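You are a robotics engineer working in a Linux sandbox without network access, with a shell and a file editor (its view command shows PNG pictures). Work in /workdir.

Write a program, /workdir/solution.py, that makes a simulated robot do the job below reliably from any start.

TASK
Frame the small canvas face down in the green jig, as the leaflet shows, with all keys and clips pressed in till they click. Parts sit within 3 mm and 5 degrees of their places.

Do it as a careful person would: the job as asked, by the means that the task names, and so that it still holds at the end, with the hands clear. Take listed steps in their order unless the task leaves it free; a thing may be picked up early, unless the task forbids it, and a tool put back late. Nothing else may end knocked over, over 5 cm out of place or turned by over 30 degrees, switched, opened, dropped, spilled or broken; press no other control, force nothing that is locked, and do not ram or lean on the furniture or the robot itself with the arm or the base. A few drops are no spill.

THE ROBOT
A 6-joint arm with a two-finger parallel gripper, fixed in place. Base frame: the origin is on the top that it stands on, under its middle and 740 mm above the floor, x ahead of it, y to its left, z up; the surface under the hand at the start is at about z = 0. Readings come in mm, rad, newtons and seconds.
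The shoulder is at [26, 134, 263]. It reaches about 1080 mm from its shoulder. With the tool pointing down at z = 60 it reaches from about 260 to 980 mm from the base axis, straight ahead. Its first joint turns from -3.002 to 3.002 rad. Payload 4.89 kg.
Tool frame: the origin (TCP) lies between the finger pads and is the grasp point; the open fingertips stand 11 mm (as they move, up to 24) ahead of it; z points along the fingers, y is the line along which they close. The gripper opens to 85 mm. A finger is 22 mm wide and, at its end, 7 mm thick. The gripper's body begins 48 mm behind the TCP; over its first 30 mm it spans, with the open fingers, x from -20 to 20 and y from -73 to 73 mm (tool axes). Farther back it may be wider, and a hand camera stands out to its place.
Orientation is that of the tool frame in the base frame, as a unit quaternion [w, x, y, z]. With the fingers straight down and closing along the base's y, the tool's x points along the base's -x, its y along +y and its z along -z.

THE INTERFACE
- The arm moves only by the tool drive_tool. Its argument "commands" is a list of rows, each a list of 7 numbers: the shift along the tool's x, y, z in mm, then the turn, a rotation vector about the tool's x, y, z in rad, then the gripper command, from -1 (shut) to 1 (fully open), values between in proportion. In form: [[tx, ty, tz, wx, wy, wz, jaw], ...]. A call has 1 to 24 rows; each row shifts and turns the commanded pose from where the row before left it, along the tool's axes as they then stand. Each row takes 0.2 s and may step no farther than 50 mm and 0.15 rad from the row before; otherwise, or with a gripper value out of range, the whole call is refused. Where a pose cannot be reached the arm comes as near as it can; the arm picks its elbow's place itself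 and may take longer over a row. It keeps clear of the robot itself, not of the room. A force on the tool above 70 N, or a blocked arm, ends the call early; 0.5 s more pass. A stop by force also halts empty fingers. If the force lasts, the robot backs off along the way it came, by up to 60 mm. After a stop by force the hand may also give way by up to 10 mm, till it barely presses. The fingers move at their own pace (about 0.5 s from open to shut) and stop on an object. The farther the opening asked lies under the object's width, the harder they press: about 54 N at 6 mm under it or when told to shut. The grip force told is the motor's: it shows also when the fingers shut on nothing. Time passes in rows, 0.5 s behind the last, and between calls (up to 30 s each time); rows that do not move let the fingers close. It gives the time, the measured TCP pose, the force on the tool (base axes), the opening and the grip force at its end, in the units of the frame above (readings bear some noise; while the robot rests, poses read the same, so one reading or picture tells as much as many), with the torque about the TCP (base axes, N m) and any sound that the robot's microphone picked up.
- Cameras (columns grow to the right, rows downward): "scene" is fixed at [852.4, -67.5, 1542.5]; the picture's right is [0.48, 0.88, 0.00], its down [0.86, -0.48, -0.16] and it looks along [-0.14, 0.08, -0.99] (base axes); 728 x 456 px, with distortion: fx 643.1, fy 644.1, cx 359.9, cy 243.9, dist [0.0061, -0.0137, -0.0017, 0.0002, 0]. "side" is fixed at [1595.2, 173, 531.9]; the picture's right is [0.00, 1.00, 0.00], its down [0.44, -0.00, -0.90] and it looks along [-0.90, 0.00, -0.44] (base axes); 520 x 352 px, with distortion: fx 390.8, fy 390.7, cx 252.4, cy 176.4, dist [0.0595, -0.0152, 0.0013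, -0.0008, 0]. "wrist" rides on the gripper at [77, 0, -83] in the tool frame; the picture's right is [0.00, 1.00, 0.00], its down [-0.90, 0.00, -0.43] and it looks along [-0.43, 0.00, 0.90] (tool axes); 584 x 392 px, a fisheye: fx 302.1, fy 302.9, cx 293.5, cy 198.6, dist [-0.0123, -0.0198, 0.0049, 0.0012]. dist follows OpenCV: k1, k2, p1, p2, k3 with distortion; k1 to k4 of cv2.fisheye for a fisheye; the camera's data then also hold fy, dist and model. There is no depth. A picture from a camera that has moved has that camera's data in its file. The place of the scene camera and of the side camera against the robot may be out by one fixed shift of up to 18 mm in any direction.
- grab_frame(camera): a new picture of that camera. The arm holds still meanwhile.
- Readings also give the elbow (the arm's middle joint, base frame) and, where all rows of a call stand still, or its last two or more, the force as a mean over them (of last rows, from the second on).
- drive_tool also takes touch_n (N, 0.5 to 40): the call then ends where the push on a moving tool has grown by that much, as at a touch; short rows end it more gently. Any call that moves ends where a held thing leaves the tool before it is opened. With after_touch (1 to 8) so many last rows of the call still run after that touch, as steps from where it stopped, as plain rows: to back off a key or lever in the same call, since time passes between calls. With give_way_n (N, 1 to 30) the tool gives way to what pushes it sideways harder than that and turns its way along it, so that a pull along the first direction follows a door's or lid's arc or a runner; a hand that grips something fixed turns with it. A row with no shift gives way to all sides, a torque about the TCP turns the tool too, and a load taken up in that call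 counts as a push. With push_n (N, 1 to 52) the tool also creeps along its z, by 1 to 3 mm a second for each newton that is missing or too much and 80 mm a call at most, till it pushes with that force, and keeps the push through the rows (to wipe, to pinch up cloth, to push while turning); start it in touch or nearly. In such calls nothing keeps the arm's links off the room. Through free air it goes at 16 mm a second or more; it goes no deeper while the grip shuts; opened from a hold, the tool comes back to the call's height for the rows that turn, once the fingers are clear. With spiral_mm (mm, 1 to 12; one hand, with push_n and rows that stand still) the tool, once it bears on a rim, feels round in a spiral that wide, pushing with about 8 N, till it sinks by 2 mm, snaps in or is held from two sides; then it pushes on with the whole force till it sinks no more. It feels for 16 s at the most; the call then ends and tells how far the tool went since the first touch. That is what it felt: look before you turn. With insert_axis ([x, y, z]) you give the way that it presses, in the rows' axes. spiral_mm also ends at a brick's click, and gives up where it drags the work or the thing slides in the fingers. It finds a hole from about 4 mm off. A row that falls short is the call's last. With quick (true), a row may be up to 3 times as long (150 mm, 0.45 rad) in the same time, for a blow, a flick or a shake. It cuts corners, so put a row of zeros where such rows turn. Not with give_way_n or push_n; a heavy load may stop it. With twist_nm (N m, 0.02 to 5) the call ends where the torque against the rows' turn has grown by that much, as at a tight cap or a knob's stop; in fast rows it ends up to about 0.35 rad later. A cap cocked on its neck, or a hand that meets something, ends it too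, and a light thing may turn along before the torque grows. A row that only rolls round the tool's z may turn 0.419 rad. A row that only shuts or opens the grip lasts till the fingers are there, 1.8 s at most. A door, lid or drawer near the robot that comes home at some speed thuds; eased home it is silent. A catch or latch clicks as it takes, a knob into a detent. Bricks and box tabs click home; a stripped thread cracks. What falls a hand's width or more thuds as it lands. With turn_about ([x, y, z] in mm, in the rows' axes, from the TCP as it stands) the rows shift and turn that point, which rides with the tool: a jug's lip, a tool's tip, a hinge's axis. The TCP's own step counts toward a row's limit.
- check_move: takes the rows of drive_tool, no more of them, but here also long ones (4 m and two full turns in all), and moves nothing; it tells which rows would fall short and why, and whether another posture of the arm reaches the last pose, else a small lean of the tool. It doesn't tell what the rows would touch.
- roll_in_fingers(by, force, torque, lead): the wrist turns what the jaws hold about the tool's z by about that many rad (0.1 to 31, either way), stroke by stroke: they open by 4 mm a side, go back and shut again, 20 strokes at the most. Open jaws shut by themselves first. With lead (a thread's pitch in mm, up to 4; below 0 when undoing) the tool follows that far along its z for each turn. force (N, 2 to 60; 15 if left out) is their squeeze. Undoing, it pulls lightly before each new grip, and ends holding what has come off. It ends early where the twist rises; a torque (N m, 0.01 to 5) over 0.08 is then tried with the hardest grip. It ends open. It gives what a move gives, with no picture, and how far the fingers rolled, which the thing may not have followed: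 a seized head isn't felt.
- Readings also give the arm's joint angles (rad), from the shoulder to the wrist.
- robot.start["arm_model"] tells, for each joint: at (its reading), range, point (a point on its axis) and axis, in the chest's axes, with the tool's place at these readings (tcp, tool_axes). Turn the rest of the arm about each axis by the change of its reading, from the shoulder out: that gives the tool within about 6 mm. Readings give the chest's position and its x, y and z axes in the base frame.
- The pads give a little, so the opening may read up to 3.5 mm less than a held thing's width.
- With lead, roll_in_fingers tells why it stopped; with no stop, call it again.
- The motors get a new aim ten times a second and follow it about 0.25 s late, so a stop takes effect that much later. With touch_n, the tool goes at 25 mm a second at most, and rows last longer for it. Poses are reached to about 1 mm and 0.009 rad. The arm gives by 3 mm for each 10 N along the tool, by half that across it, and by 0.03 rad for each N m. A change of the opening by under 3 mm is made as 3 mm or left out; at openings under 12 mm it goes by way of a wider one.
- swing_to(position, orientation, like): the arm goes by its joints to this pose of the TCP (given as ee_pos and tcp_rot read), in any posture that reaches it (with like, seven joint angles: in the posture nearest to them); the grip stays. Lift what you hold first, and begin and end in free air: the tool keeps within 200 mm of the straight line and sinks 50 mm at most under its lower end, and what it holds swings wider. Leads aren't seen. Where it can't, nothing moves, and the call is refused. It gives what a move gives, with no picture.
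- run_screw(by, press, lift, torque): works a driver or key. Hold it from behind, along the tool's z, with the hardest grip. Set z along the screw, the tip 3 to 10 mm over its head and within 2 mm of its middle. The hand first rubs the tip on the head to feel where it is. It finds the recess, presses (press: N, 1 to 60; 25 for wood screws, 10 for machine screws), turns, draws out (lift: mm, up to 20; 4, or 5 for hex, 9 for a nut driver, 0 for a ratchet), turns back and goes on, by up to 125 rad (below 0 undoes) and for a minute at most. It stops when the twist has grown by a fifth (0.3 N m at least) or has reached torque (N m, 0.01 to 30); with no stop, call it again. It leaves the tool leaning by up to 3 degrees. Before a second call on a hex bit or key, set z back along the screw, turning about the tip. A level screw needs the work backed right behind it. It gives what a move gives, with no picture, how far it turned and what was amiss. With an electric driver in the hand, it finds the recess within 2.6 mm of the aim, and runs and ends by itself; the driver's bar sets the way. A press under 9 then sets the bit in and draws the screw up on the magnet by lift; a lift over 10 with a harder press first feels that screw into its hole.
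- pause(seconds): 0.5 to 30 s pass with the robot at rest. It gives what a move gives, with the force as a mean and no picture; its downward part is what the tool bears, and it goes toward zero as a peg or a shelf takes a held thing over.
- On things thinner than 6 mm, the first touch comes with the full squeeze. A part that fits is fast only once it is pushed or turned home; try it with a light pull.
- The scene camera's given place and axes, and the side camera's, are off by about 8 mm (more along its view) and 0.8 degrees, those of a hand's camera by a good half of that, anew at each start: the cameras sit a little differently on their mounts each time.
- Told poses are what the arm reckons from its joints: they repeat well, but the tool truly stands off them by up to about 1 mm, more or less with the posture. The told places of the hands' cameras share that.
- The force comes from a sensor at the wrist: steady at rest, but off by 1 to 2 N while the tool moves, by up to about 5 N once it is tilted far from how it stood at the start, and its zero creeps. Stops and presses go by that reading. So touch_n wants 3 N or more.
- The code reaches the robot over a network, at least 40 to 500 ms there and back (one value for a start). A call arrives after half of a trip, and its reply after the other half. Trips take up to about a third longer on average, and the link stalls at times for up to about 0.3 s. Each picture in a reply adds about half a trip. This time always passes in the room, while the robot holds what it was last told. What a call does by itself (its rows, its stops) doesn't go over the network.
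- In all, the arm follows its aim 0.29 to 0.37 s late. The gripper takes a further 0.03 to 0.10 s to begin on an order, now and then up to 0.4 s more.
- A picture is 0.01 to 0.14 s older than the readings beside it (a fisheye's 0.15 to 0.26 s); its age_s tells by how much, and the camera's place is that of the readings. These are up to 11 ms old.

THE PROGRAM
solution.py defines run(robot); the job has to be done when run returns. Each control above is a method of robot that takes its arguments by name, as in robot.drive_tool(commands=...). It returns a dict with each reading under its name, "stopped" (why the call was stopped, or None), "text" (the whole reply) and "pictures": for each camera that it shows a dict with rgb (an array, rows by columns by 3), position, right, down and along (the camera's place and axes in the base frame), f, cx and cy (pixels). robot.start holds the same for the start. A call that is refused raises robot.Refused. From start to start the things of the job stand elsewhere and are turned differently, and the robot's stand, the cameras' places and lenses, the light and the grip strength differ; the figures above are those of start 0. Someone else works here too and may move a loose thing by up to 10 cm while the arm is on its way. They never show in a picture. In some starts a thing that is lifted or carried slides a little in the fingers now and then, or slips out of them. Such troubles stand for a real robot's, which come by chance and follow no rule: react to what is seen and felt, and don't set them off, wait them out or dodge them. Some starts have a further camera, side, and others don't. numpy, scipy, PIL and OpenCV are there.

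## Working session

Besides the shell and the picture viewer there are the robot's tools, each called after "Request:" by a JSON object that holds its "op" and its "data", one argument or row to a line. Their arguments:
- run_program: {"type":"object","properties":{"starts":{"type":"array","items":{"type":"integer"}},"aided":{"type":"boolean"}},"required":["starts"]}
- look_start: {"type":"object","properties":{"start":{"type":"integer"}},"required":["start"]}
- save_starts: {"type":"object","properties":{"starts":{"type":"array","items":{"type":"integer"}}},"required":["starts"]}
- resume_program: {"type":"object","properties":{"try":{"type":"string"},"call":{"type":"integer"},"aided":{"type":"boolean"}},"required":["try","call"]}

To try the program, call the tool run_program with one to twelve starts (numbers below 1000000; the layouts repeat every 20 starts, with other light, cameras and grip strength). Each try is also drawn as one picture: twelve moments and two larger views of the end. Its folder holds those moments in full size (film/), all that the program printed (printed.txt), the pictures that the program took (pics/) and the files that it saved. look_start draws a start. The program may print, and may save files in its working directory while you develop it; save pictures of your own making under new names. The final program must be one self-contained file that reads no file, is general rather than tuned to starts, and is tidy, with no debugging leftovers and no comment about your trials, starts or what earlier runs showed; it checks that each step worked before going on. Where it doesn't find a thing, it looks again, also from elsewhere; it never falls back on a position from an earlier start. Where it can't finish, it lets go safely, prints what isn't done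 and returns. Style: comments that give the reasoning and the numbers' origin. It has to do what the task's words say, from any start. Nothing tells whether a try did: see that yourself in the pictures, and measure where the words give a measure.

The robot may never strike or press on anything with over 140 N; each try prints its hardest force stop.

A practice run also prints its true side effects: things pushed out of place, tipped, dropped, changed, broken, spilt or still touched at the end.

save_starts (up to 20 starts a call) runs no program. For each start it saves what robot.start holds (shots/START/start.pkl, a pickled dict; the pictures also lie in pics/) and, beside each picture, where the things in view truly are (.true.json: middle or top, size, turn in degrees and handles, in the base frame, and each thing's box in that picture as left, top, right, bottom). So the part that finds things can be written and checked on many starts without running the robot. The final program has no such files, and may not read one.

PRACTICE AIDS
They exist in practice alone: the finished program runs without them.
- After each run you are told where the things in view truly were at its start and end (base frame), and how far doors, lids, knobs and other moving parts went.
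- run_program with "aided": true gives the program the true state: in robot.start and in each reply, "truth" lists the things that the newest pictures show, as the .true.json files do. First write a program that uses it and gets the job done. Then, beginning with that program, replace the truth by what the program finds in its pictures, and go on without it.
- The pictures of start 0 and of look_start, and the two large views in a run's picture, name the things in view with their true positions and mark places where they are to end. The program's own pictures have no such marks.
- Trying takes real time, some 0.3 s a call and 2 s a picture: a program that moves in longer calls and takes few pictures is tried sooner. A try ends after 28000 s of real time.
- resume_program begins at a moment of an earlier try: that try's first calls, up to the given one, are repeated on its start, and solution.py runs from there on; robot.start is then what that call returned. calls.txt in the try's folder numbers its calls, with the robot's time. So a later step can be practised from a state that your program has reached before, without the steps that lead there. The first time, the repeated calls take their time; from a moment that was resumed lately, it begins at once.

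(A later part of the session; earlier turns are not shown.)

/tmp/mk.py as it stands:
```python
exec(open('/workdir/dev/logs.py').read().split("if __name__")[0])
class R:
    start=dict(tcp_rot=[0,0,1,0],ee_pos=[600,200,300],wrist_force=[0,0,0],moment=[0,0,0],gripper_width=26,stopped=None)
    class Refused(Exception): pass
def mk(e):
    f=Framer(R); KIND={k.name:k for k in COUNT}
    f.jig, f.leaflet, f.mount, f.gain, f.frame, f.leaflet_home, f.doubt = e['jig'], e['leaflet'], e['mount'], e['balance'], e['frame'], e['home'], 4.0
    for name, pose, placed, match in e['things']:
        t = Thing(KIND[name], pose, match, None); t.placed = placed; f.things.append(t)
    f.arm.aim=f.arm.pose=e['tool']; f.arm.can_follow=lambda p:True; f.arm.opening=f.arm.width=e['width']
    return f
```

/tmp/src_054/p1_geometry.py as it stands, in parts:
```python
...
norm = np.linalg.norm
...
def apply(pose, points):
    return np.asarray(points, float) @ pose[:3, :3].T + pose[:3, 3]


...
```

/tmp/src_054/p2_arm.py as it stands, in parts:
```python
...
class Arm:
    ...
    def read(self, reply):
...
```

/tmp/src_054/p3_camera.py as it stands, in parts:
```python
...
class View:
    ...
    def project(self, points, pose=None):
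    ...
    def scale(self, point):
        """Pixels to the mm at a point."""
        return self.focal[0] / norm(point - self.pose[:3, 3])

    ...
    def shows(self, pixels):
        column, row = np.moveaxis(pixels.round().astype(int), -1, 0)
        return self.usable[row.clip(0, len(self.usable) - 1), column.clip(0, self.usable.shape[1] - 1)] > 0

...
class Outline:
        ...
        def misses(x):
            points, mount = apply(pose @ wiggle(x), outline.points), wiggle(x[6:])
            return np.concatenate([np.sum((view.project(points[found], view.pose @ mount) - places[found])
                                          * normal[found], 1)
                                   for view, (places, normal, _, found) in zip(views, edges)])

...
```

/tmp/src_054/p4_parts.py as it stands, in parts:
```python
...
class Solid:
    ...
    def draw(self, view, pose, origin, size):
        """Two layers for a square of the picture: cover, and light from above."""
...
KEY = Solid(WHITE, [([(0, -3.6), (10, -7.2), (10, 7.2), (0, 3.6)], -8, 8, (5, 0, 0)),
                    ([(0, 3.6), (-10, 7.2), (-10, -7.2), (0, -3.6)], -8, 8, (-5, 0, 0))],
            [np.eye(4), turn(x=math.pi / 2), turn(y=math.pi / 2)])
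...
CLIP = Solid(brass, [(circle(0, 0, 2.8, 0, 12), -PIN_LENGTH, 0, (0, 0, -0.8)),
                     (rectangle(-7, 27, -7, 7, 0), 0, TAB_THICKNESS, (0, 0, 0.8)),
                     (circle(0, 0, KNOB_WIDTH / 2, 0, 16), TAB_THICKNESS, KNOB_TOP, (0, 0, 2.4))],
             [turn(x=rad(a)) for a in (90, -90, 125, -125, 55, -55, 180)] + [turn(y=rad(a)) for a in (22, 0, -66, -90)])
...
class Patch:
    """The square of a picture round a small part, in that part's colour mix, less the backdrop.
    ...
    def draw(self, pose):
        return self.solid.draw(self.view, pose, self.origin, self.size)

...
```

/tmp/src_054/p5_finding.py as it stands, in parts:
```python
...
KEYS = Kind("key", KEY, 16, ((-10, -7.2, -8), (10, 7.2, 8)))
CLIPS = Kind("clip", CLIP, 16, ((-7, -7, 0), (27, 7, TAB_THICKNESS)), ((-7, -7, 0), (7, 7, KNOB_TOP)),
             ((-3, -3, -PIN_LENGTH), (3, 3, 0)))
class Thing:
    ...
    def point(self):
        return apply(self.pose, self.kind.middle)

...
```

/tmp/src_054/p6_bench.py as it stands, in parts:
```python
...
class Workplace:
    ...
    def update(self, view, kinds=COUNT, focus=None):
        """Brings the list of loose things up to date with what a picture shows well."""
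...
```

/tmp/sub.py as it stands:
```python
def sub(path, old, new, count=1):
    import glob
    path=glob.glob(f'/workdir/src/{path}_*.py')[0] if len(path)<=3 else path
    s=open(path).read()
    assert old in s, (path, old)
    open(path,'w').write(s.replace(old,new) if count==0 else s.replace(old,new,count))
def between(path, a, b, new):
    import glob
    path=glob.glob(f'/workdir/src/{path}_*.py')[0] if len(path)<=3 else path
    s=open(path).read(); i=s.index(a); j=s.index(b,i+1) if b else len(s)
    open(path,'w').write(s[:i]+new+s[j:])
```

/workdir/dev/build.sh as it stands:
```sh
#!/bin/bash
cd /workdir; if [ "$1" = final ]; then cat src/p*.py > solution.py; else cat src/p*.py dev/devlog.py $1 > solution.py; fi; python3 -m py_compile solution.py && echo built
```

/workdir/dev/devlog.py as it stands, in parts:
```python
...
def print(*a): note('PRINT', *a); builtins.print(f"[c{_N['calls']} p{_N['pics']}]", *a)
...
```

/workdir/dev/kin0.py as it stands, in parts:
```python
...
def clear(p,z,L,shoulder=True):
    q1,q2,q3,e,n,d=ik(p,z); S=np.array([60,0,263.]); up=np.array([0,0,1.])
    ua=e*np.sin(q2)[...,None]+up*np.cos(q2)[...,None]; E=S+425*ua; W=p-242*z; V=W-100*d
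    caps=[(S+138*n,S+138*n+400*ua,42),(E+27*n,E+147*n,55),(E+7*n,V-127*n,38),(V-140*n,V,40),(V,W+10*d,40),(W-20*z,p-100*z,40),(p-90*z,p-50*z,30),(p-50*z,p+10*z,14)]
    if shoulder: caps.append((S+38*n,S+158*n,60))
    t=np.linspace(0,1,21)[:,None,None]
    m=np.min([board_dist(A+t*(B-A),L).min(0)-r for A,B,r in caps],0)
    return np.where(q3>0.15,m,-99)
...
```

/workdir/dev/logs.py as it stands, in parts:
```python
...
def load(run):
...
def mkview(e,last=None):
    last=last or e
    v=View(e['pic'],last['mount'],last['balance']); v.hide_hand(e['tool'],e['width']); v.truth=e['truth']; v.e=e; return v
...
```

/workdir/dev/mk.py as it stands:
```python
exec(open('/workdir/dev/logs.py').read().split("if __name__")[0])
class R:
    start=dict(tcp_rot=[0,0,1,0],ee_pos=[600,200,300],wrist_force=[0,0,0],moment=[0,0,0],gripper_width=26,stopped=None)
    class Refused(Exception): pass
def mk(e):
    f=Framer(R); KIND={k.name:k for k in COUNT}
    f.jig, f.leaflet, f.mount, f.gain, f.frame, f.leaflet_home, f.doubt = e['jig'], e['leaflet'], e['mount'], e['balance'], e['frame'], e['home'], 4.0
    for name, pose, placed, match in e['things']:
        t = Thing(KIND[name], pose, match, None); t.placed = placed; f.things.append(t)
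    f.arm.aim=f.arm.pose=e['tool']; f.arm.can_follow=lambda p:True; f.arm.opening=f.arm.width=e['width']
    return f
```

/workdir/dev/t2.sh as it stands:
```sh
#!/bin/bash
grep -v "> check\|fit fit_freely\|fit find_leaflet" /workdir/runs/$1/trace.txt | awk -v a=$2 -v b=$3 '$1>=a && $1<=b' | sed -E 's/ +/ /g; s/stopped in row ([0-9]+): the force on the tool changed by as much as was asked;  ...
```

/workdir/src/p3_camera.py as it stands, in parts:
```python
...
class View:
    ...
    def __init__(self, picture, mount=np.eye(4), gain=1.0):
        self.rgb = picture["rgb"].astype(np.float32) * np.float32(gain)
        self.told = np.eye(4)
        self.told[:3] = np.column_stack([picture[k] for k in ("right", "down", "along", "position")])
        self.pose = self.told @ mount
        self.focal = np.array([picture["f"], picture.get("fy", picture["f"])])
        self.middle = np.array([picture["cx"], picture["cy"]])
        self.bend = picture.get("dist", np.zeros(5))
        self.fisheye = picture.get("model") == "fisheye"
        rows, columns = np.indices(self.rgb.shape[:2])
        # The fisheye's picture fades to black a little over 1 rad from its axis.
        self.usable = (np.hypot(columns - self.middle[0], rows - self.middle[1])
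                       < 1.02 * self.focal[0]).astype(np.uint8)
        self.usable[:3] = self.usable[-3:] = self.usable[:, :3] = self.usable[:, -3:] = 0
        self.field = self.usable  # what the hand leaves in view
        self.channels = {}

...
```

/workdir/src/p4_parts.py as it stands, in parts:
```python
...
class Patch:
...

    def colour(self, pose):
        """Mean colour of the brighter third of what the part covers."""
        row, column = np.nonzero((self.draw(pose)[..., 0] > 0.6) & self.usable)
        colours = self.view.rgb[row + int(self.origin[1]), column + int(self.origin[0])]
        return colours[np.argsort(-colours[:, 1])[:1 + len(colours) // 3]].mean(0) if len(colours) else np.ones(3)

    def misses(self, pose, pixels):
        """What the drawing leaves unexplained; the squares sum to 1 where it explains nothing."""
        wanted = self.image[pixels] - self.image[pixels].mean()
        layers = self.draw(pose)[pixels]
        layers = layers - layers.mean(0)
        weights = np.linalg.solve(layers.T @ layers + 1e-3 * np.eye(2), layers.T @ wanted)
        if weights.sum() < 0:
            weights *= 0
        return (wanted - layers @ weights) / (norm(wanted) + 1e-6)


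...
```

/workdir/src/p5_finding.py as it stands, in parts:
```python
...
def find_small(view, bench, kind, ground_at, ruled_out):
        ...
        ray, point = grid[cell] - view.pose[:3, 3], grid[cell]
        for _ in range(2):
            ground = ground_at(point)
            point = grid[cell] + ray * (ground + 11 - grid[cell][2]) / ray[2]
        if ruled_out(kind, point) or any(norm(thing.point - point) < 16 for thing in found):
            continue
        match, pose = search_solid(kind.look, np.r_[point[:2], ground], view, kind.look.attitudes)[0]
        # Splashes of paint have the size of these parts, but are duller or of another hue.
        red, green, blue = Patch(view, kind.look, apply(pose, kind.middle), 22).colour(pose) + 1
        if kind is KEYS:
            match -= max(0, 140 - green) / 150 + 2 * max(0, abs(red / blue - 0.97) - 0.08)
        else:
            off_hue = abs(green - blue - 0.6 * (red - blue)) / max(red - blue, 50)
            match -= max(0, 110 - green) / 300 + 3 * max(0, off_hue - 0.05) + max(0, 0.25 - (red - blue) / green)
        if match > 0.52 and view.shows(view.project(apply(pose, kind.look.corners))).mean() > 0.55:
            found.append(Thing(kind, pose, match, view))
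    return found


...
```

```bash
cd /workdir; cat > /tmp/d1.py <<'EOF'
exec(open('/workdir/dev/mk.py').read())
import glob
from multiprocessing import Pool
LAY=pickle.load(open('dev/layouts.pkl','rb'))
if __name__=='__main__':
    print(type(LAY), list(LAY)[:25] if isinstance(LAY,dict) else len(LAY)); k=list(LAY)[0]; print(str(LAY[k] if isinstance(LAY,dict) else k)[:500])
    G=[]
    for run in sorted(glob.glob('runs/038_*')+glob.glob('runs/048_*')+glob.glob('runs/050_*')+glob.glob('runs/055_*')+glob.glob('runs/037_*')):
        L=load(run[5:]); G.append((round(float(np.ravel(L[-1]['balance'])[1]),2),run[5:]))
    print(sorted(G))
EOF
python3 /tmp/d1.py
```

```text
<class 'dict'> [0, 1, 2, 3, 4, 5, 6, 7, 8, 9, 10, 12, 13, 14, 15, 16, 17, 18, 19]
{'things': [('long moulding', array([[ -0.72,  -0.69,   0.  , 393.43],
       [  0.69,  -0.72,   0.  , -23.48],
       [  0.  ,   0.  ,   1.  ,   0.  ],
       [  0.  ,   0.  ,   0.  ,   1.  ]])), ('short moulding', array([[  -0.69,   -0.72,    0.  ,  300.52],
       [   0.72,   -0.69,    0.  , -131.57],
       [   0.  ,    0.  ,    1.  ,    0.  ],
       [   0.  ,    0.  ,    0.  ,    1.  ]])), ('long moulding', array([[   0.69,    0.72,    0.  ,  384.48],
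       [  -0.72,    0.69,    0.  , -13
[(0.68, '048_start61'), (0.68, '055_start83'), (0.68, '055_start88'), (0.69, '037_start37'), (0.69, '037_start40'), (0.69, '038_start40'), (0.7, '048_start60'), (0.71, '037_start39'), (0.72, '037_start41'), (0.72, '037_start43'), (0.73, '050_start79'), (0.74, '037_start36'), (0.74, '048_start64'), (0.74, '055_start90'), (0.75, '038_start46'), (0.76, '050_start80'), (0.76, '055_start89'), (0.77, '038_start55'), (0.77, '048_start63'), (0.77, '055_start87'), (0.79, '050_start76'), (0.8, '038_start54'), (0.8, '048_start59'), (0.82, '038_start44'), (0.82, '050_start70'), (0.83, '038_start57'), (0.83, '055_start85'), (0.84, '038_start49'), (0.85, '055_start93'), (0.86, '048_start65'), (0.86, '050_start74'), (0.87, '037_start38'), (0.87, '048_start68'), (0.88, '037_start34'), (0.88, '037_start48'), (0.88, '048_start67'), (0.89, '037_start52'), (0.89, '038_start45'), (0.89, '048_start66'), (0.89, '048_start69'), (0.91, '050_start72'), (0.91, '050_start75'), (0.92, '038_start42'), (0.92, '055_start92'), (0.92, '055_start94'), (0.93, '038_start53'), (0.94, '048_start62'), (0.95, '037_start47'), (0.95, '038_start50'), (0.95, '055_start95'), (0.96, '050_start81'), (0.98, '050_start82'), (0.99, '037_start35'), (0.99, '038_start56'), (0.99, '055_start84'), (1.01, '050_start77'), (1.01, '055_start86'), (1.05, '050_start73'), (1.1, '048_start58'), (1.13, '050_start78')]
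```

```bash
cd /workdir; cat > /tmp/d1.py <<'EOF'
exec(open('/workdir/dev/mk.py').read())
import glob
from multiprocessing import Pool
cv2.setNumThreads(1)
LAY=pickle.load(open('dev/layouts.pkl','rb'))
_colour=Patch.colour; _search=search_solid; REC=[]
def search_solid(*a,**k):
    r=_search(*a,**k); REC.append(dict(match=r[0][0],pose=r[0][1])); return r
def colour(self,pose):
    row, column = np.nonzero((self.draw(pose)[..., 0] > 0.6) & self.usable)
    REC[-1]['px']=self.view.e['pic']['rgb'][row + int(self.origin[1]), column + int(self.origin[0])]
    REC[-1]['kind']='key' if self.solid is KEY else 'clip'; REC[-1]['scale']=self.view.scale(pose[:3,3])
    REC[-1]['shown']=self.view.shows(self.view.project(apply(pose, self.solid.corners))).mean()
    return _colour(self,pose)
Patch.colour=colour
def one(run):
    L=load(run); lay=LAY[int(run.split('start')[1])%20]; out=[]
    T={k:np.array([apply(p,(KEYS if k=='key' else CLIPS).middle) for n,p in lay['things'] if n==k]) for k in ('key','clip')}
    idx=[i for i,e in enumerate(L) if e['by'].startswith('look<survey<set_up') or e['by'].startswith('look<survey<assemble')]
    insp=[i for i,e in enumerate(L) if e['by'].startswith('look<inspect') and e['tool'][2,3]<160]
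    for i in idx+insp[::2]:
        e=L[i]; f=mk(e); v=mkview(e); REC.clear()
        f.things=[t for t in f.things if t.placed or not t.kind.small]
        f.update(v,[KEYS,CLIPS])
        later=[(n,apply(p,(KEYS if n=='key' else CLIPS).middle)) for x in L[max(i-3,0):] if x['by'].startswith('take') for n,p,pl,m in x['things'] if n in T and not pl and norm((p[:3,3]-x['tool'][:3,3])[:2])<60 and m>.85]
        for r in REC:
            if r['match']<.55 or r['shown']<.55: continue
            P=apply(r['pose'],(KEY if r['kind']=='key' else CLIP).middle)
            d={k:min(list(norm(T[k]-P,axis=1))+[norm(q-P) for n,q in later if n==k]) for k in T}
            r.update(run=run,i=i,P=P,gain=e['balance'],label='T' if d[r['kind']]<10 else '?' if d[r['kind']]<30 else 'O' if min(d.values())<20 else 'F',insp=i in insp)
            out.append(r)
    return out
if __name__=='__main__':
    runs=[r[5:] for r in sorted(glob.glob('runs/038_*')+glob.glob('runs/048_*')+glob.glob('runs/050_*')+glob.glob('runs/055_*')+glob.glob('runs/037_*'))]
    with Pool(2) as p: R=sum(p.map(one,runs,1),[])
    pickle.dump(R,open('/tmp/cands.pkl','wb')); print(len(R))
EOF
export OMP_NUM_THREADS=1; time python3 /tmp/d1.py
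```

```text
Still running in the background as job /tmp/bash_jobs.1000/5fa4721c07b0 (pid 13021).
```

```bash
cd /workdir; cat /tmp/bash_jobs.1000/5fa4721c07b0/stdout; cat > /tmp/d2.py <<'EOF'
import pickle,numpy as np,cv2
np.set_printoptions(precision=2,suppress=True,linewidth=170)
R=[r for r in pickle.load(open('/tmp/cands.pkl','rb')) if len(r['px'])>3]
def top(px,g,frac=3):
    c=px*g; return c[np.argsort(-c[:,1])[:1+len(c)//frac]].mean(0)+1
def old(r):
    red,green,blue=top(r['px'],r['gain'])
    if r['kind']=='key': return max(0,140-green)/150+2*max(0,abs(red/blue-.97)-.08)
    off=abs(green-blue-.6*(red-blue))/max(red-blue,50)
    return max(0,110-green)/300+3*max(0,off-.05)+max(0,.25-(red-blue)/green)
def report(name,pen,kinds=('key','clip')):
    for kind in kinds:
        s=f"{name:8s} {kind:4s}"
        for lab in 'TFO':
            S=[r for r in R if r['kind']==kind and r['label']==lab]
            m=np.array([r['match']-pen(r) for r in S]); raw=np.array([r['match'] for r in S])
            if lab=='T': k=raw>.85; s+=f" | T {k.sum()} <.85 {np.sum(m[k]<.85)} <.75 {np.sum(m[k]<.75)} <.6 {np.sum(m[k]<.6)}"
            else: s+=f" | {lab} {len(m)} >.6 {np.sum(m>.6)} >.75 {np.sum(m>.75)} >.85 {np.sum(m>.85)}"
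        print(s)
if __name__=='__main__':
    report('none',lambda r:0); report('old',old)
    import collections
    print(collections.Counter((r['run'],r['kind'],round(r['gain'][1],2)) for r in R if r['label']=='T' and old(r)>.08).most_common(14))
    # chromaticity of true clips' pixels against raw red
    P=np.vstack([np.c_[r['px'][:,0],r['px']*r['gain']] for r in R if r['kind']=='clip' and r['label']=='T' and r['match']>.88 and r['insp']])
    for lo in range(100,256,13):
        q=P[(P[:,0]>=lo)&(P[:,0]<lo+13)][:,1:]; 
        if len(q)>20: print(lo,len(q),'hue',np.percentile((q[:,1]-q[:,2])/np.maximum(q[:,0]-q[:,2],10),[10,50,90]),'sat',np.percentile((q[:,0]-q[:,2])/q[:,1],[10,50,90]))
EOF
python3 /tmp/d2.py
```

```text
3453
none     key  | T 830 <.85 0 <.75 0 <.6 0 | F 657 >.6 562 >.75 288 >.85 113 | O 53 >.6 32 >.75 1 >.85 0
none     clip | T 1074 <.85 0 <.75 0 <.6 0 | F 729 >.6 543 >.75 181 >.85 35 | O 14 >.6 12 >.75 4 >.85 0
old      key  | T 830 <.85 0 <.75 0 <.6 0 | F 657 >.6 27 >.75 3 >.85 0 | O 53 >.6 1 >.75 0 >.85 0
old      clip | T 1074 <.85 25 <.75 11 <.6 7 | F 729 >.6 183 >.75 34 >.85 4 | O 14 >.6 1 >.75 0 >.85 0
[(('055_start83', 'clip', np.float32(0.68)), 11), (('037_start36', 'clip', np.float32(0.74)), 3), (('037_start52', 'clip', np.float32(0.89)), 3), (('037_start37', 'clip', np.float32(0.69)), 2), (('048_start59', 'clip', np.float32(0.8)), 2), (('048_start61', 'key', np.float32(0.68)), 2), (('048_start64', 'clip', np.float32(0.74)), 2), (('048_start66', 'clip', np.float32(0.89)), 2), (('037_start39', 'clip', np.float32(0.71)), 1), (('037_start43', 'clip', np.float32(0.72)), 1), (('038_start46', 'clip', np.float32(0.75)), 1), (('048_start60', 'clip', np.float32(0.7)), 1), (('050_start72', 'clip', np.float32(0.91)), 1), (('050_start79', 'clip', np.float32(0.73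)), 1)]
100 13339 hue [0.56 0.6  0.64] sat [0.63 1.02 1.32]
113 13922 hue [0.57 0.61 0.64] sat [0.59 0.97 1.3 ]
126 15174 hue [0.58 0.62 0.65] sat [0.54 0.88 1.24]
139 17147 hue [0.58 0.62 0.65] sat [0.5  0.81 1.15]
152 19157 hue [0.59 0.62 0.65] sat [0.47 0.75 1.08]
165 22254 hue [0.59 0.62 0.65] sat [0.45 0.73 1.  ]
178 27416 hue [0.59 0.63 0.65] sat [0.44 0.69 0.93]
191 41626 hue [0.6  0.62 0.64] sat [0.45 0.66 0.83]
204 57462 hue [0.6  0.62 0.64] sat [0.44 0.62 0.74]
217 41880 hue [0.59 0.61 0.63] sat [0.38 0.57 0.69]
230 18415 hue [0.58 0.61 0.63] sat [0.29 0.49 0.65]
243 12229 hue [0.58 0.62 0.73] sat [0.19 0.37 0.6 ]
```

```bash
cd /workdir; cat > /tmp/d3.py <<'EOF'
exec(open('/tmp/d2.py').read().split("if __name__")[0])
def col(r,lim,frac):
    px=r['px']; ok=px.max(1)<lim
    return top(px[ok] if ok.sum()>=3 else px,r['gain'],frac)
def mk(lim,frac,c=.6,tol=.05,k=3,sat=.25,ks=1):
    def pen(r):
        red,green,blue=col(r,lim,frac); g0=top(r['px'],r['gain'])[1]
        off=abs(green-blue-c*(red-blue))/max(red-blue,50)
        return max(0,110-g0)/300+k*max(0,off-tol)+ks*max(0,sat-(red-blue)/green)
    return pen
def mk2(lim,frac,c=.6,tol=.05,k=3,sat=.25,ks=1):
    def pen(r):
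        red,green,blue=col(r,lim,frac)
        off=abs(green-blue-c*(red-blue))/max(red-blue,50)
        return max(0,110-green)/300+k*max(0,off-tol)+ks*max(0,sat-(red-blue)/green)
    return pen
report('old',old,['clip'])
for a in [(252,3),(245,3),(235,3),(245,2),(245,3,.615),(245,3,.615,.04),(245,3,.615,.03),(245,2,.615,.03),(245,2,.615,.03,4),(245,2,.615,.04,4,.35),(245,2,.615,.03,3,.35,1.5)]:
    report(str(a),mk(*a),['clip']); 
for a in [(245,3,.615,.04),(245,2,.615,.03),(245,2,.615,.04,4,.35)]: report('2'+str(a),mk2(*a),['clip'])
p=mk(245,3,.615,.04)
for r in R:
    if r['label']=='T' and r['kind']=='clip' and r['match']>.8 and p(r)>.08: print(r['run'],r['i'],round(r['match'],2),round(p(r),2),col(r,245,3),round(r['scale'],2),r['P'].round())
K=[r for r in R if r['label']=='T' and r['kind']=='key' and r['match']>.85]
c=np.array([top(r['px'],r['gain']) for r in K]); print(np.percentile(c[:,1],[0,1,10,50]),np.percentile(c[:,0]/c[:,2],[0,1,10,50,90,99,100]))
EOF
python3 /tmp/d3.py
```

```text
old      clip | T 1074 <.85 25 <.75 11 <.6 7 | F 729 >.6 183 >.75 34 >.85 4 | O 14 >.6 1 >.75 0 >.85 0
(252, 3) clip | T 1074 <.85 8 <.75 0 <.6 0 | F 729 >.6 188 >.75 40 >.85 8 | O 14 >.6 1 >.75 0 >.85 0
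(245, 3) clip | T 1074 <.85 7 <.75 0 <.6 0 | F 729 >.6 187 >.75 39 >.85 7 | O 14 >.6 1 >.75 0 >.85 0
(235, 3) clip | T 1074 <.85 7 <.75 0 <.6 0 | F 729 >.6 190 >.75 39 >.85 7 | O 14 >.6 2 >.75 0 >.85 0
(245, 2) clip | T 1074 <.85 7 <.75 0 <.6 0 | F 729 >.6 205 >.75 51 >.85 6 | O 14 >.6 1 >.75 0 >.85 0
(245, 3, 0.615) clip | T 1074 <.85 7 <.75 0 <.6 0 | F 729 >.6 198 >.75 41 >.85 8 | O 14 >.6 1 >.75 0 >.85 0
(245, 3, 0.615, 0.04) clip | T 1074 <.85 7 <.75 0 <.6 0 | F 729 >.6 184 >.75 38 >.85 7 | O 14 >.6 1 >.75 0 >.85 0
(245, 3, 0.615, 0.03) clip | T 1074 <.85 9 <.75 0 <.6 0 | F 729 >.6 165 >.75 33 >.85 5 | O 14 >.6 1 >.75 0 >.85 0
(245, 2, 0.615, 0.03) clip | T 1074 <.85 10 <.75 0 <.6 0 | F 729 >.6 187 >.75 44 >.85 5 | O 14 >.6 1 >.75 0 >.85 0
(245, 2, 0.615, 0.03, 4) clip | T 1074 <.85 12 <.75 0 <.6 0 | F 729 >.6 169 >.75 40 >.85 5 | O 14 >.6 1 >.75 0 >.85 0
(245, 2, 0.615, 0.04, 4, 0.35) clip | T 1074 <.85 10 <.75 0 <.6 0 | F 729 >.6 148 >.75 26 >.85 6 | O 14 >.6 1 >.75 0 >.85 0
(245, 2, 0.615, 0.03, 3, 0.35, 1.5) clip | T 1074 <.85 14 <.75 0 <.6 0 | F 729 >.6 120 >.75 22 >.85 5 | O 14 >.6 1 >.75 0 >.85 0
2(245, 3, 0.615, 0.04) clip | T 1074 <.85 10 <.75 0 <.6 0 | F 729 >.6 179 >.75 37 >.85 6 | O 14 >.6 1 >.75 0 >.85 0
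2(245, 2, 0.615, 0.03) clip | T 1074 <.85 54 <.75 4 <.6 0 | F 729 >.6 143 >.75 33 >.85 5 | O 14 >.6 0 >.75 0 >.85 0
2(245, 2, 0.615, 0.04, 4, 0.35) clip | T 1074 <.85 52 <.75 2 <.6 0 | F 729 >.6 110 >.75 19 >.85 6 | O 14 >.6 0 >.75 0 >.85 0
037_start39 13 0.95 0.12 [93.38 75.02 48.09] 0.58 [514. 564.   7.]
037_start43 81 0.92 0.13 [95.16 71.97 35.13] 1.2 [468. 517.   7.]
037_start52 67 0.87 0.11 [100.65  75.85  34.54] 1.09 [-53. 714.   7.]
038_start46 13 0.97 0.08 [108.2   85.46  49.28] 0.63 [139. 499.   7.]
048_start59 15 0.95 0.08 [113.54  85.78  41.44] 0.68 [515. 565.   7.]
048_start59 16 0.97 0.09 [111.49  84.26  46.52] 0.58 [515. 563.   7.]
048_start64 21 0.97 0.09 [99.58 81.87 55.14] 0.91 [706. 644.   7.]
048_start64 83 0.98 0.1 [104.47  78.6   34.49] 1.04 [599. 449.   7.]
048_start66 40 0.95 0.08 [112.35  84.7   38.43] 1.16 [141. 500.   7.]
048_start66 46 0.92 0.12 [98.52 75.1  38.71] 1.04 [141. 500.   7.]
050_start79 48 0.97 0.09 [101.8   81.85  53.65] 0.92 [713. 379.   7.]
055_start93 12 0.8 0.26 [177.68 178.93 178.94] 0.81 [662. 531.   7.]
[123.97 141.92 160.23 189.25] [0.86 0.87 0.94 0.97 0.98 0.99 1.  ]
```

```bash
cd /workdir; cat > /tmp/d4.py <<'EOF'
exec(open('/tmp/d3.py').read().split("report('old'")[0])
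def key(r):
    red,green,blue=col(r,245,3); g0=top(r['px'],r['gain'])[1]
    return max(0,140-g0)/150+2*max(0,abs(red/blue-.97)-.08)
report('old',old,['key']); report('new',key,['key'])
K=[r for r in R if r['label']=='T' and r['kind']=='key' and r['match']>.85]
c=np.array([col(r,245,3) for r in K]); print(np.percentile(c[:,0]/c[:,2],[0,1,10,50,90,99,100]))
for a in [(245,3,.615,.035,3,.3),(245,3,.615,.035,3,.35),(245,3,.615,.035,4,.3)]: report(str(a),mk(*a),['clip'])
EOF
python3 /tmp/d4.py
```

```text
old      key  | T 830 <.85 0 <.75 0 <.6 0 | F 657 >.6 27 >.75 3 >.85 0 | O 53 >.6 1 >.75 0 >.85 0
new      key  | T 830 <.85 6 <.75 0 <.6 0 | F 657 >.6 25 >.75 2 >.85 0 | O 53 >.6 0 >.75 0 >.85 0
[0.93 0.94 0.95 0.97 0.99 1.08 1.16]
(245, 3, 0.615, 0.035, 3, 0.3) clip | T 1074 <.85 9 <.75 0 <.6 0 | F 729 >.6 164 >.75 28 >.85 6 | O 14 >.6 1 >.75 0 >.85 0
(245, 3, 0.615, 0.035, 3, 0.35) clip | T 1074 <.85 14 <.75 0 <.6 0 | F 729 >.6 136 >.75 23 >.85 6 | O 14 >.6 1 >.75 0 >.85 0
(245, 3, 0.615, 0.035, 4, 0.3) clip | T 1074 <.85 9 <.75 0 <.6 0 | F 729 >.6 146 >.75 28 >.85 6 | O 14 >.6 1 >.75 0 >.85 0
```

```bash
cd /workdir; cat > /tmp/e5.py <<'EOF'
exec(open('/tmp/sub.py').read())
sub('p3','''        self.told = np.eye(4)
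''','''        self.overexposed = picture["rgb"].max(2) >= 245
        self.told = np.eye(4)
''')
between('p4','    def colour(self, pose):','    def misses(self, pose, pixels):','''    def colour(self, pose, glints=True):
        """Mean colour of the brighter third of what the part covers, with or without what is
        overexposed: that has lost its hue."""
        row, column = np.nonzero((self.draw(pose)[..., 0] > 0.6) & self.usable)
        covered = row + int(self.origin[1]), column + int(self.origin[0])
        colours, sound = self.view.rgb[covered], ~self.view.overexposed[covered]
        if not glints and sound.sum() >= 3:
            colours = colours[sound]
        return colours[np.argsort(-colours[:, 1])[:1 + len(colours) // 3]].mean(0) if len(colours) else np.ones(3)

''')
between('p5','        red, green, blue = Patch(view, kind.look','        if match > 0.52','''        patch = Patch(view, kind.look, apply(pose, kind.middle), 22)
        red, bright, blue = patch.colour(pose) + 1
        if kind is KEYS:
            match -= max(0, 140 - bright) / 150 + 2 * max(0, abs(red / blue - 0.97) - 0.08)
        else:
            red, green, blue = patch.colour(pose, glints=False) + 1
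            off_hue = abs(green - blue - 0.615 * (red - blue)) / max(red - blue, 50)
            match -= max(0, 110 - bright) / 300 + 3 * max(0, off_hue - 0.035) + max(0, 0.3 - (red - blue) / green)
''')
EOF
python3 /tmp/e5.py; cat > /tmp/c1.py <<'EOF'
exec(open('/workdir/dev/mk.py').read())
L=load('055_start83')
for i in (11,12,13,102,103,130):
    e=L[i]; f=mk(e); f.things=[t for t in f.things if t.placed or not t.kind.small]; v=mkview(e)
    f.update(v,[KEYS,CLIPS])
    print(i,[(t.point.round()[:2].tolist(),round(float(t.match),2)) for t in f.things if t.kind is CLIPS and not t.placed])
EOF
python3 /tmp/c1.py; grep "passed its limit" runs/055_start87/trace.txt | cut -c1-220; for n in $(grep "passed its limit" runs/055_start87/trace.txt | grep -v PRINT | awk '{print $1}'); do bash dev/t2.sh 055_start87 $((n-12)) $((n+2)) 130; echo; done
```

```text
11 [([455.0, 497.0], 0.96), ([397.0, 614.0], 0.75), ([796.0, 489.0], 0.94), ([613.0, 655.0], 0.91), ([411.0, 619.0], 0.63)]
12 [([927.0, 540.0], 0.9), ([613.0, 655.0], 0.92), ([796.0, 488.0], 0.9)]
13 [([797.0, 489.0], 0.94), ([614.0, 655.0], 0.92), ([486.0, 644.0], 0.58)]
102 [([564.0, 541.0], 0.96), ([613.0, 654.0], 0.92)]
103 [([564.0, 542.0], 0.98), ([613.0, 654.0], 0.92)]
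130 [([614.0, 655.0], 0.85)]
 563    782 p65      >  stopped in row 3: the force on the tool passed its limit at 70 N (the readi [238.4 260.6  60.3] [ 0.3  0.2 -1. ]
 571    792 p65      > snap stopped in row 3: the force on the tool passed its limit at 70 N (the readi [234.5 259.3  60.7] [ 0.1  0.2 -0.3]
555 p65 fit set_key 0.71 [-0. -1.4 0. 0. 0. 0.1]
555 p65 sink [-137.7 107.5 37. ]/45.1 14.0 0.5 
561 p65 > stopped in row 10: the force on the tool changed by as much as was asked; t [238.5 261.8 68. ] [ 0.5 0.2 -0.6]
562 p65 > TOUCH r4 [238.9 261.8 67.6] [ 0.4 0. -0.6]
563 p65 > stopped in row 3: the force on the tool passed its limit at 70 N (the readi [238.4 260.6 60.3] [ 0.3 0.2 -1. ]
563 p65 = True [-138.3 107.2 35.8]/45.0 F [-0.75 0.55 5.69] M [-0.03 0.06 0. ] w 14.0
565 p65 press 

561 p65 > stopped in row 10: the force on the tool changed by as much as was asked; t [238.5 261.8 68. ] [ 0.5 0.2 -0.6]
562 p65 > TOUCH r4 [238.9 261.8 67.6] [ 0.4 0. -0.6]
563 p65 > stopped in row 3: the force on the tool passed its limit at 70 N (the readi [238.4 260.6 60.3] [ 0.3 0.2 -1. ]
563 p65 = True [-138.3 107.2 35.8]/45.0 F [-0.75 0.55 5.69] M [-0.03 0.06 0. ] w 14.0
565 p65 press 
571 p65 > snap stopped in row 3: the force on the tool passed its limit at 70 N (the readi [234.5 259.3 60.7] [ 0.1 0.2 -0.3]
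572 p65 = True -0.230 F [-0.1 -0.2 -1.1] M [ 0.01 0.01 -0.03] w 0.0
572 p65 fill <seat canvas [0. 0.]>
```

```bash
cd /workdir; cat > /tmp/v4.py <<'EOF'
exec(open('/workdir/dev/mk.py').read())
import sys
L=load(sys.argv[1]); last=None
for i,e in enumerate(L):
    for n,p,pl,m in e['things']:
        if n=='clip holder' and (last is None or norm(p[:3,3]-last)>3): last=p[:3,3]; print(i,e['call'],e['by'][:40],last.round(),round(m,2))
EOF
python3 /tmp/v4.py 055_start87;  bash dev/t2.sh 055_start87 170 440 110 | grep -v "fit \|TOUCH\|close_on\|= "
```

```text
12 54 look<survey<set_up<persist<assemble<run< [154. 748.   0.] 1.0
181 p27 lay_moulding [138. 0. 12.]/90.0
183 p27 > stopped in row 5: the held thing left the tool; the commanded pose is now t [ 379.8 -106. 78.2] [-0.
183 p27 PRINT trying again: stopped in row 5: the held thing left the tool; the commanded pose is now the meas
183 p27 recover stoppe
184 p27 search_near 
189 p28 fill <seat short moulding [138. -0.]>
193 p29 take <short moulding [-504. -34. 12.] m0.90 f0> <g o46 w1.22>
210 p30 lay_moulding [138. 0. 12.]/90.0
212 p30 > stopped in row 10: the held thing left the tool; the commanded pose is now [432.5 -55.3 77.4] [-0.1 
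212 p30 PRINT trying again: stopped in row 10: the held thing left the tool; the commanded pose is now the mea
212 p30 recover stoppe
213 p30 search_near 
218 p31 fill <seat short moulding [138. -0.]>
222 p32 take <short moulding [-478. -62. 12.] m0.92 f0> <g o46 w1.22>
227 p33 PRINT trying again: a short moulding was not where it had been
227 p33 recover a shor
227 p33 fill <seat short moulding [138. -0.]>
232 p34 take <short moulding [-402. 6. 12.] m0.87 f0> <g o46 w1.04>
249 p35 lay_moulding [138. 0. 12.]/90.0
275 p37 fill <seat short moulding [-138. -0.]>
279 p38 take <short moulding [-521. 15. 12.] m0.94 f0> <g o46 w1.04>
296 p39 lay_moulding [-138. 0. 12.]/-90.0
321 p41 fill <seat key [138. 108.]>
325 p42 take <key [167. 192. 8.] m0.99 f0> <g o32 w0.95>
337 p44 sink [137.9 108.4 37. ]/-45.3 14.0 0.5 
345 p44 press 
353 p44 > snap [236.9 537.1 60. ] [-2.1 -3.2 12.1]
354 p44 fill <seat key [-138. -108.]>
358 p45 take <key [ 236. -132. 8.] m0.99 f0> <g o32 w0.95>
374 p46 > stopped in row 12: the held thing left the tool; the commanded pose is now [511.2 468.1 76.6] [-0.3 
374 p46 PRINT trying again: stopped in row 12: the held thing left the tool; the commanded pose is now the mea
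374 p46 recover stoppe
375 p46 search_near 
380 p47 fill <seat key [-138. -108.]>
384 p48 take <key [399. 66. 8.] m0.99 f0> <g o32 w0.42>
396 p50 sink [-138.5 -108.1 37. ]/-45.0 14.0 0.5 
403 p50 > stopped in row 3: it sank and bears again, or is held from two sides; the c [451.8 263.9 62.3] [-0.3
405 p50 press 
417 p50 > snap [453. 261.1 59.8] [-5.6 -1.3 19.2]
418 p50 fill <seat key [ 138. -108.]>
422 p51 make_way <key [433. 136. 8.] m0.99 f0> <seat key [ 138. -108.]>
422 p51 shift_leaflet <key [433. 136. 8.] m0.99 f0.5>
427 p52 slide_leaflet 
427 p52 set_aside <clip [220. 441. 17.] m0.82 f0> 
431 p53 PRINT trying again: a clip was not where it had been
431 p53 recover a clip
431 p53 fill <seat key [ 138. -108.]>
435 p54 take <key [ 112. -164. 8.] m1.00 f0> <g o32 w0.60>
```

```bash
cd /workdir; dev/build.sh; awk 'length>120{print FILENAME": "FNR}' src/*; rm -rf /tmp/src_056; cp -r src /tmp/src_056
```

```text
built
```

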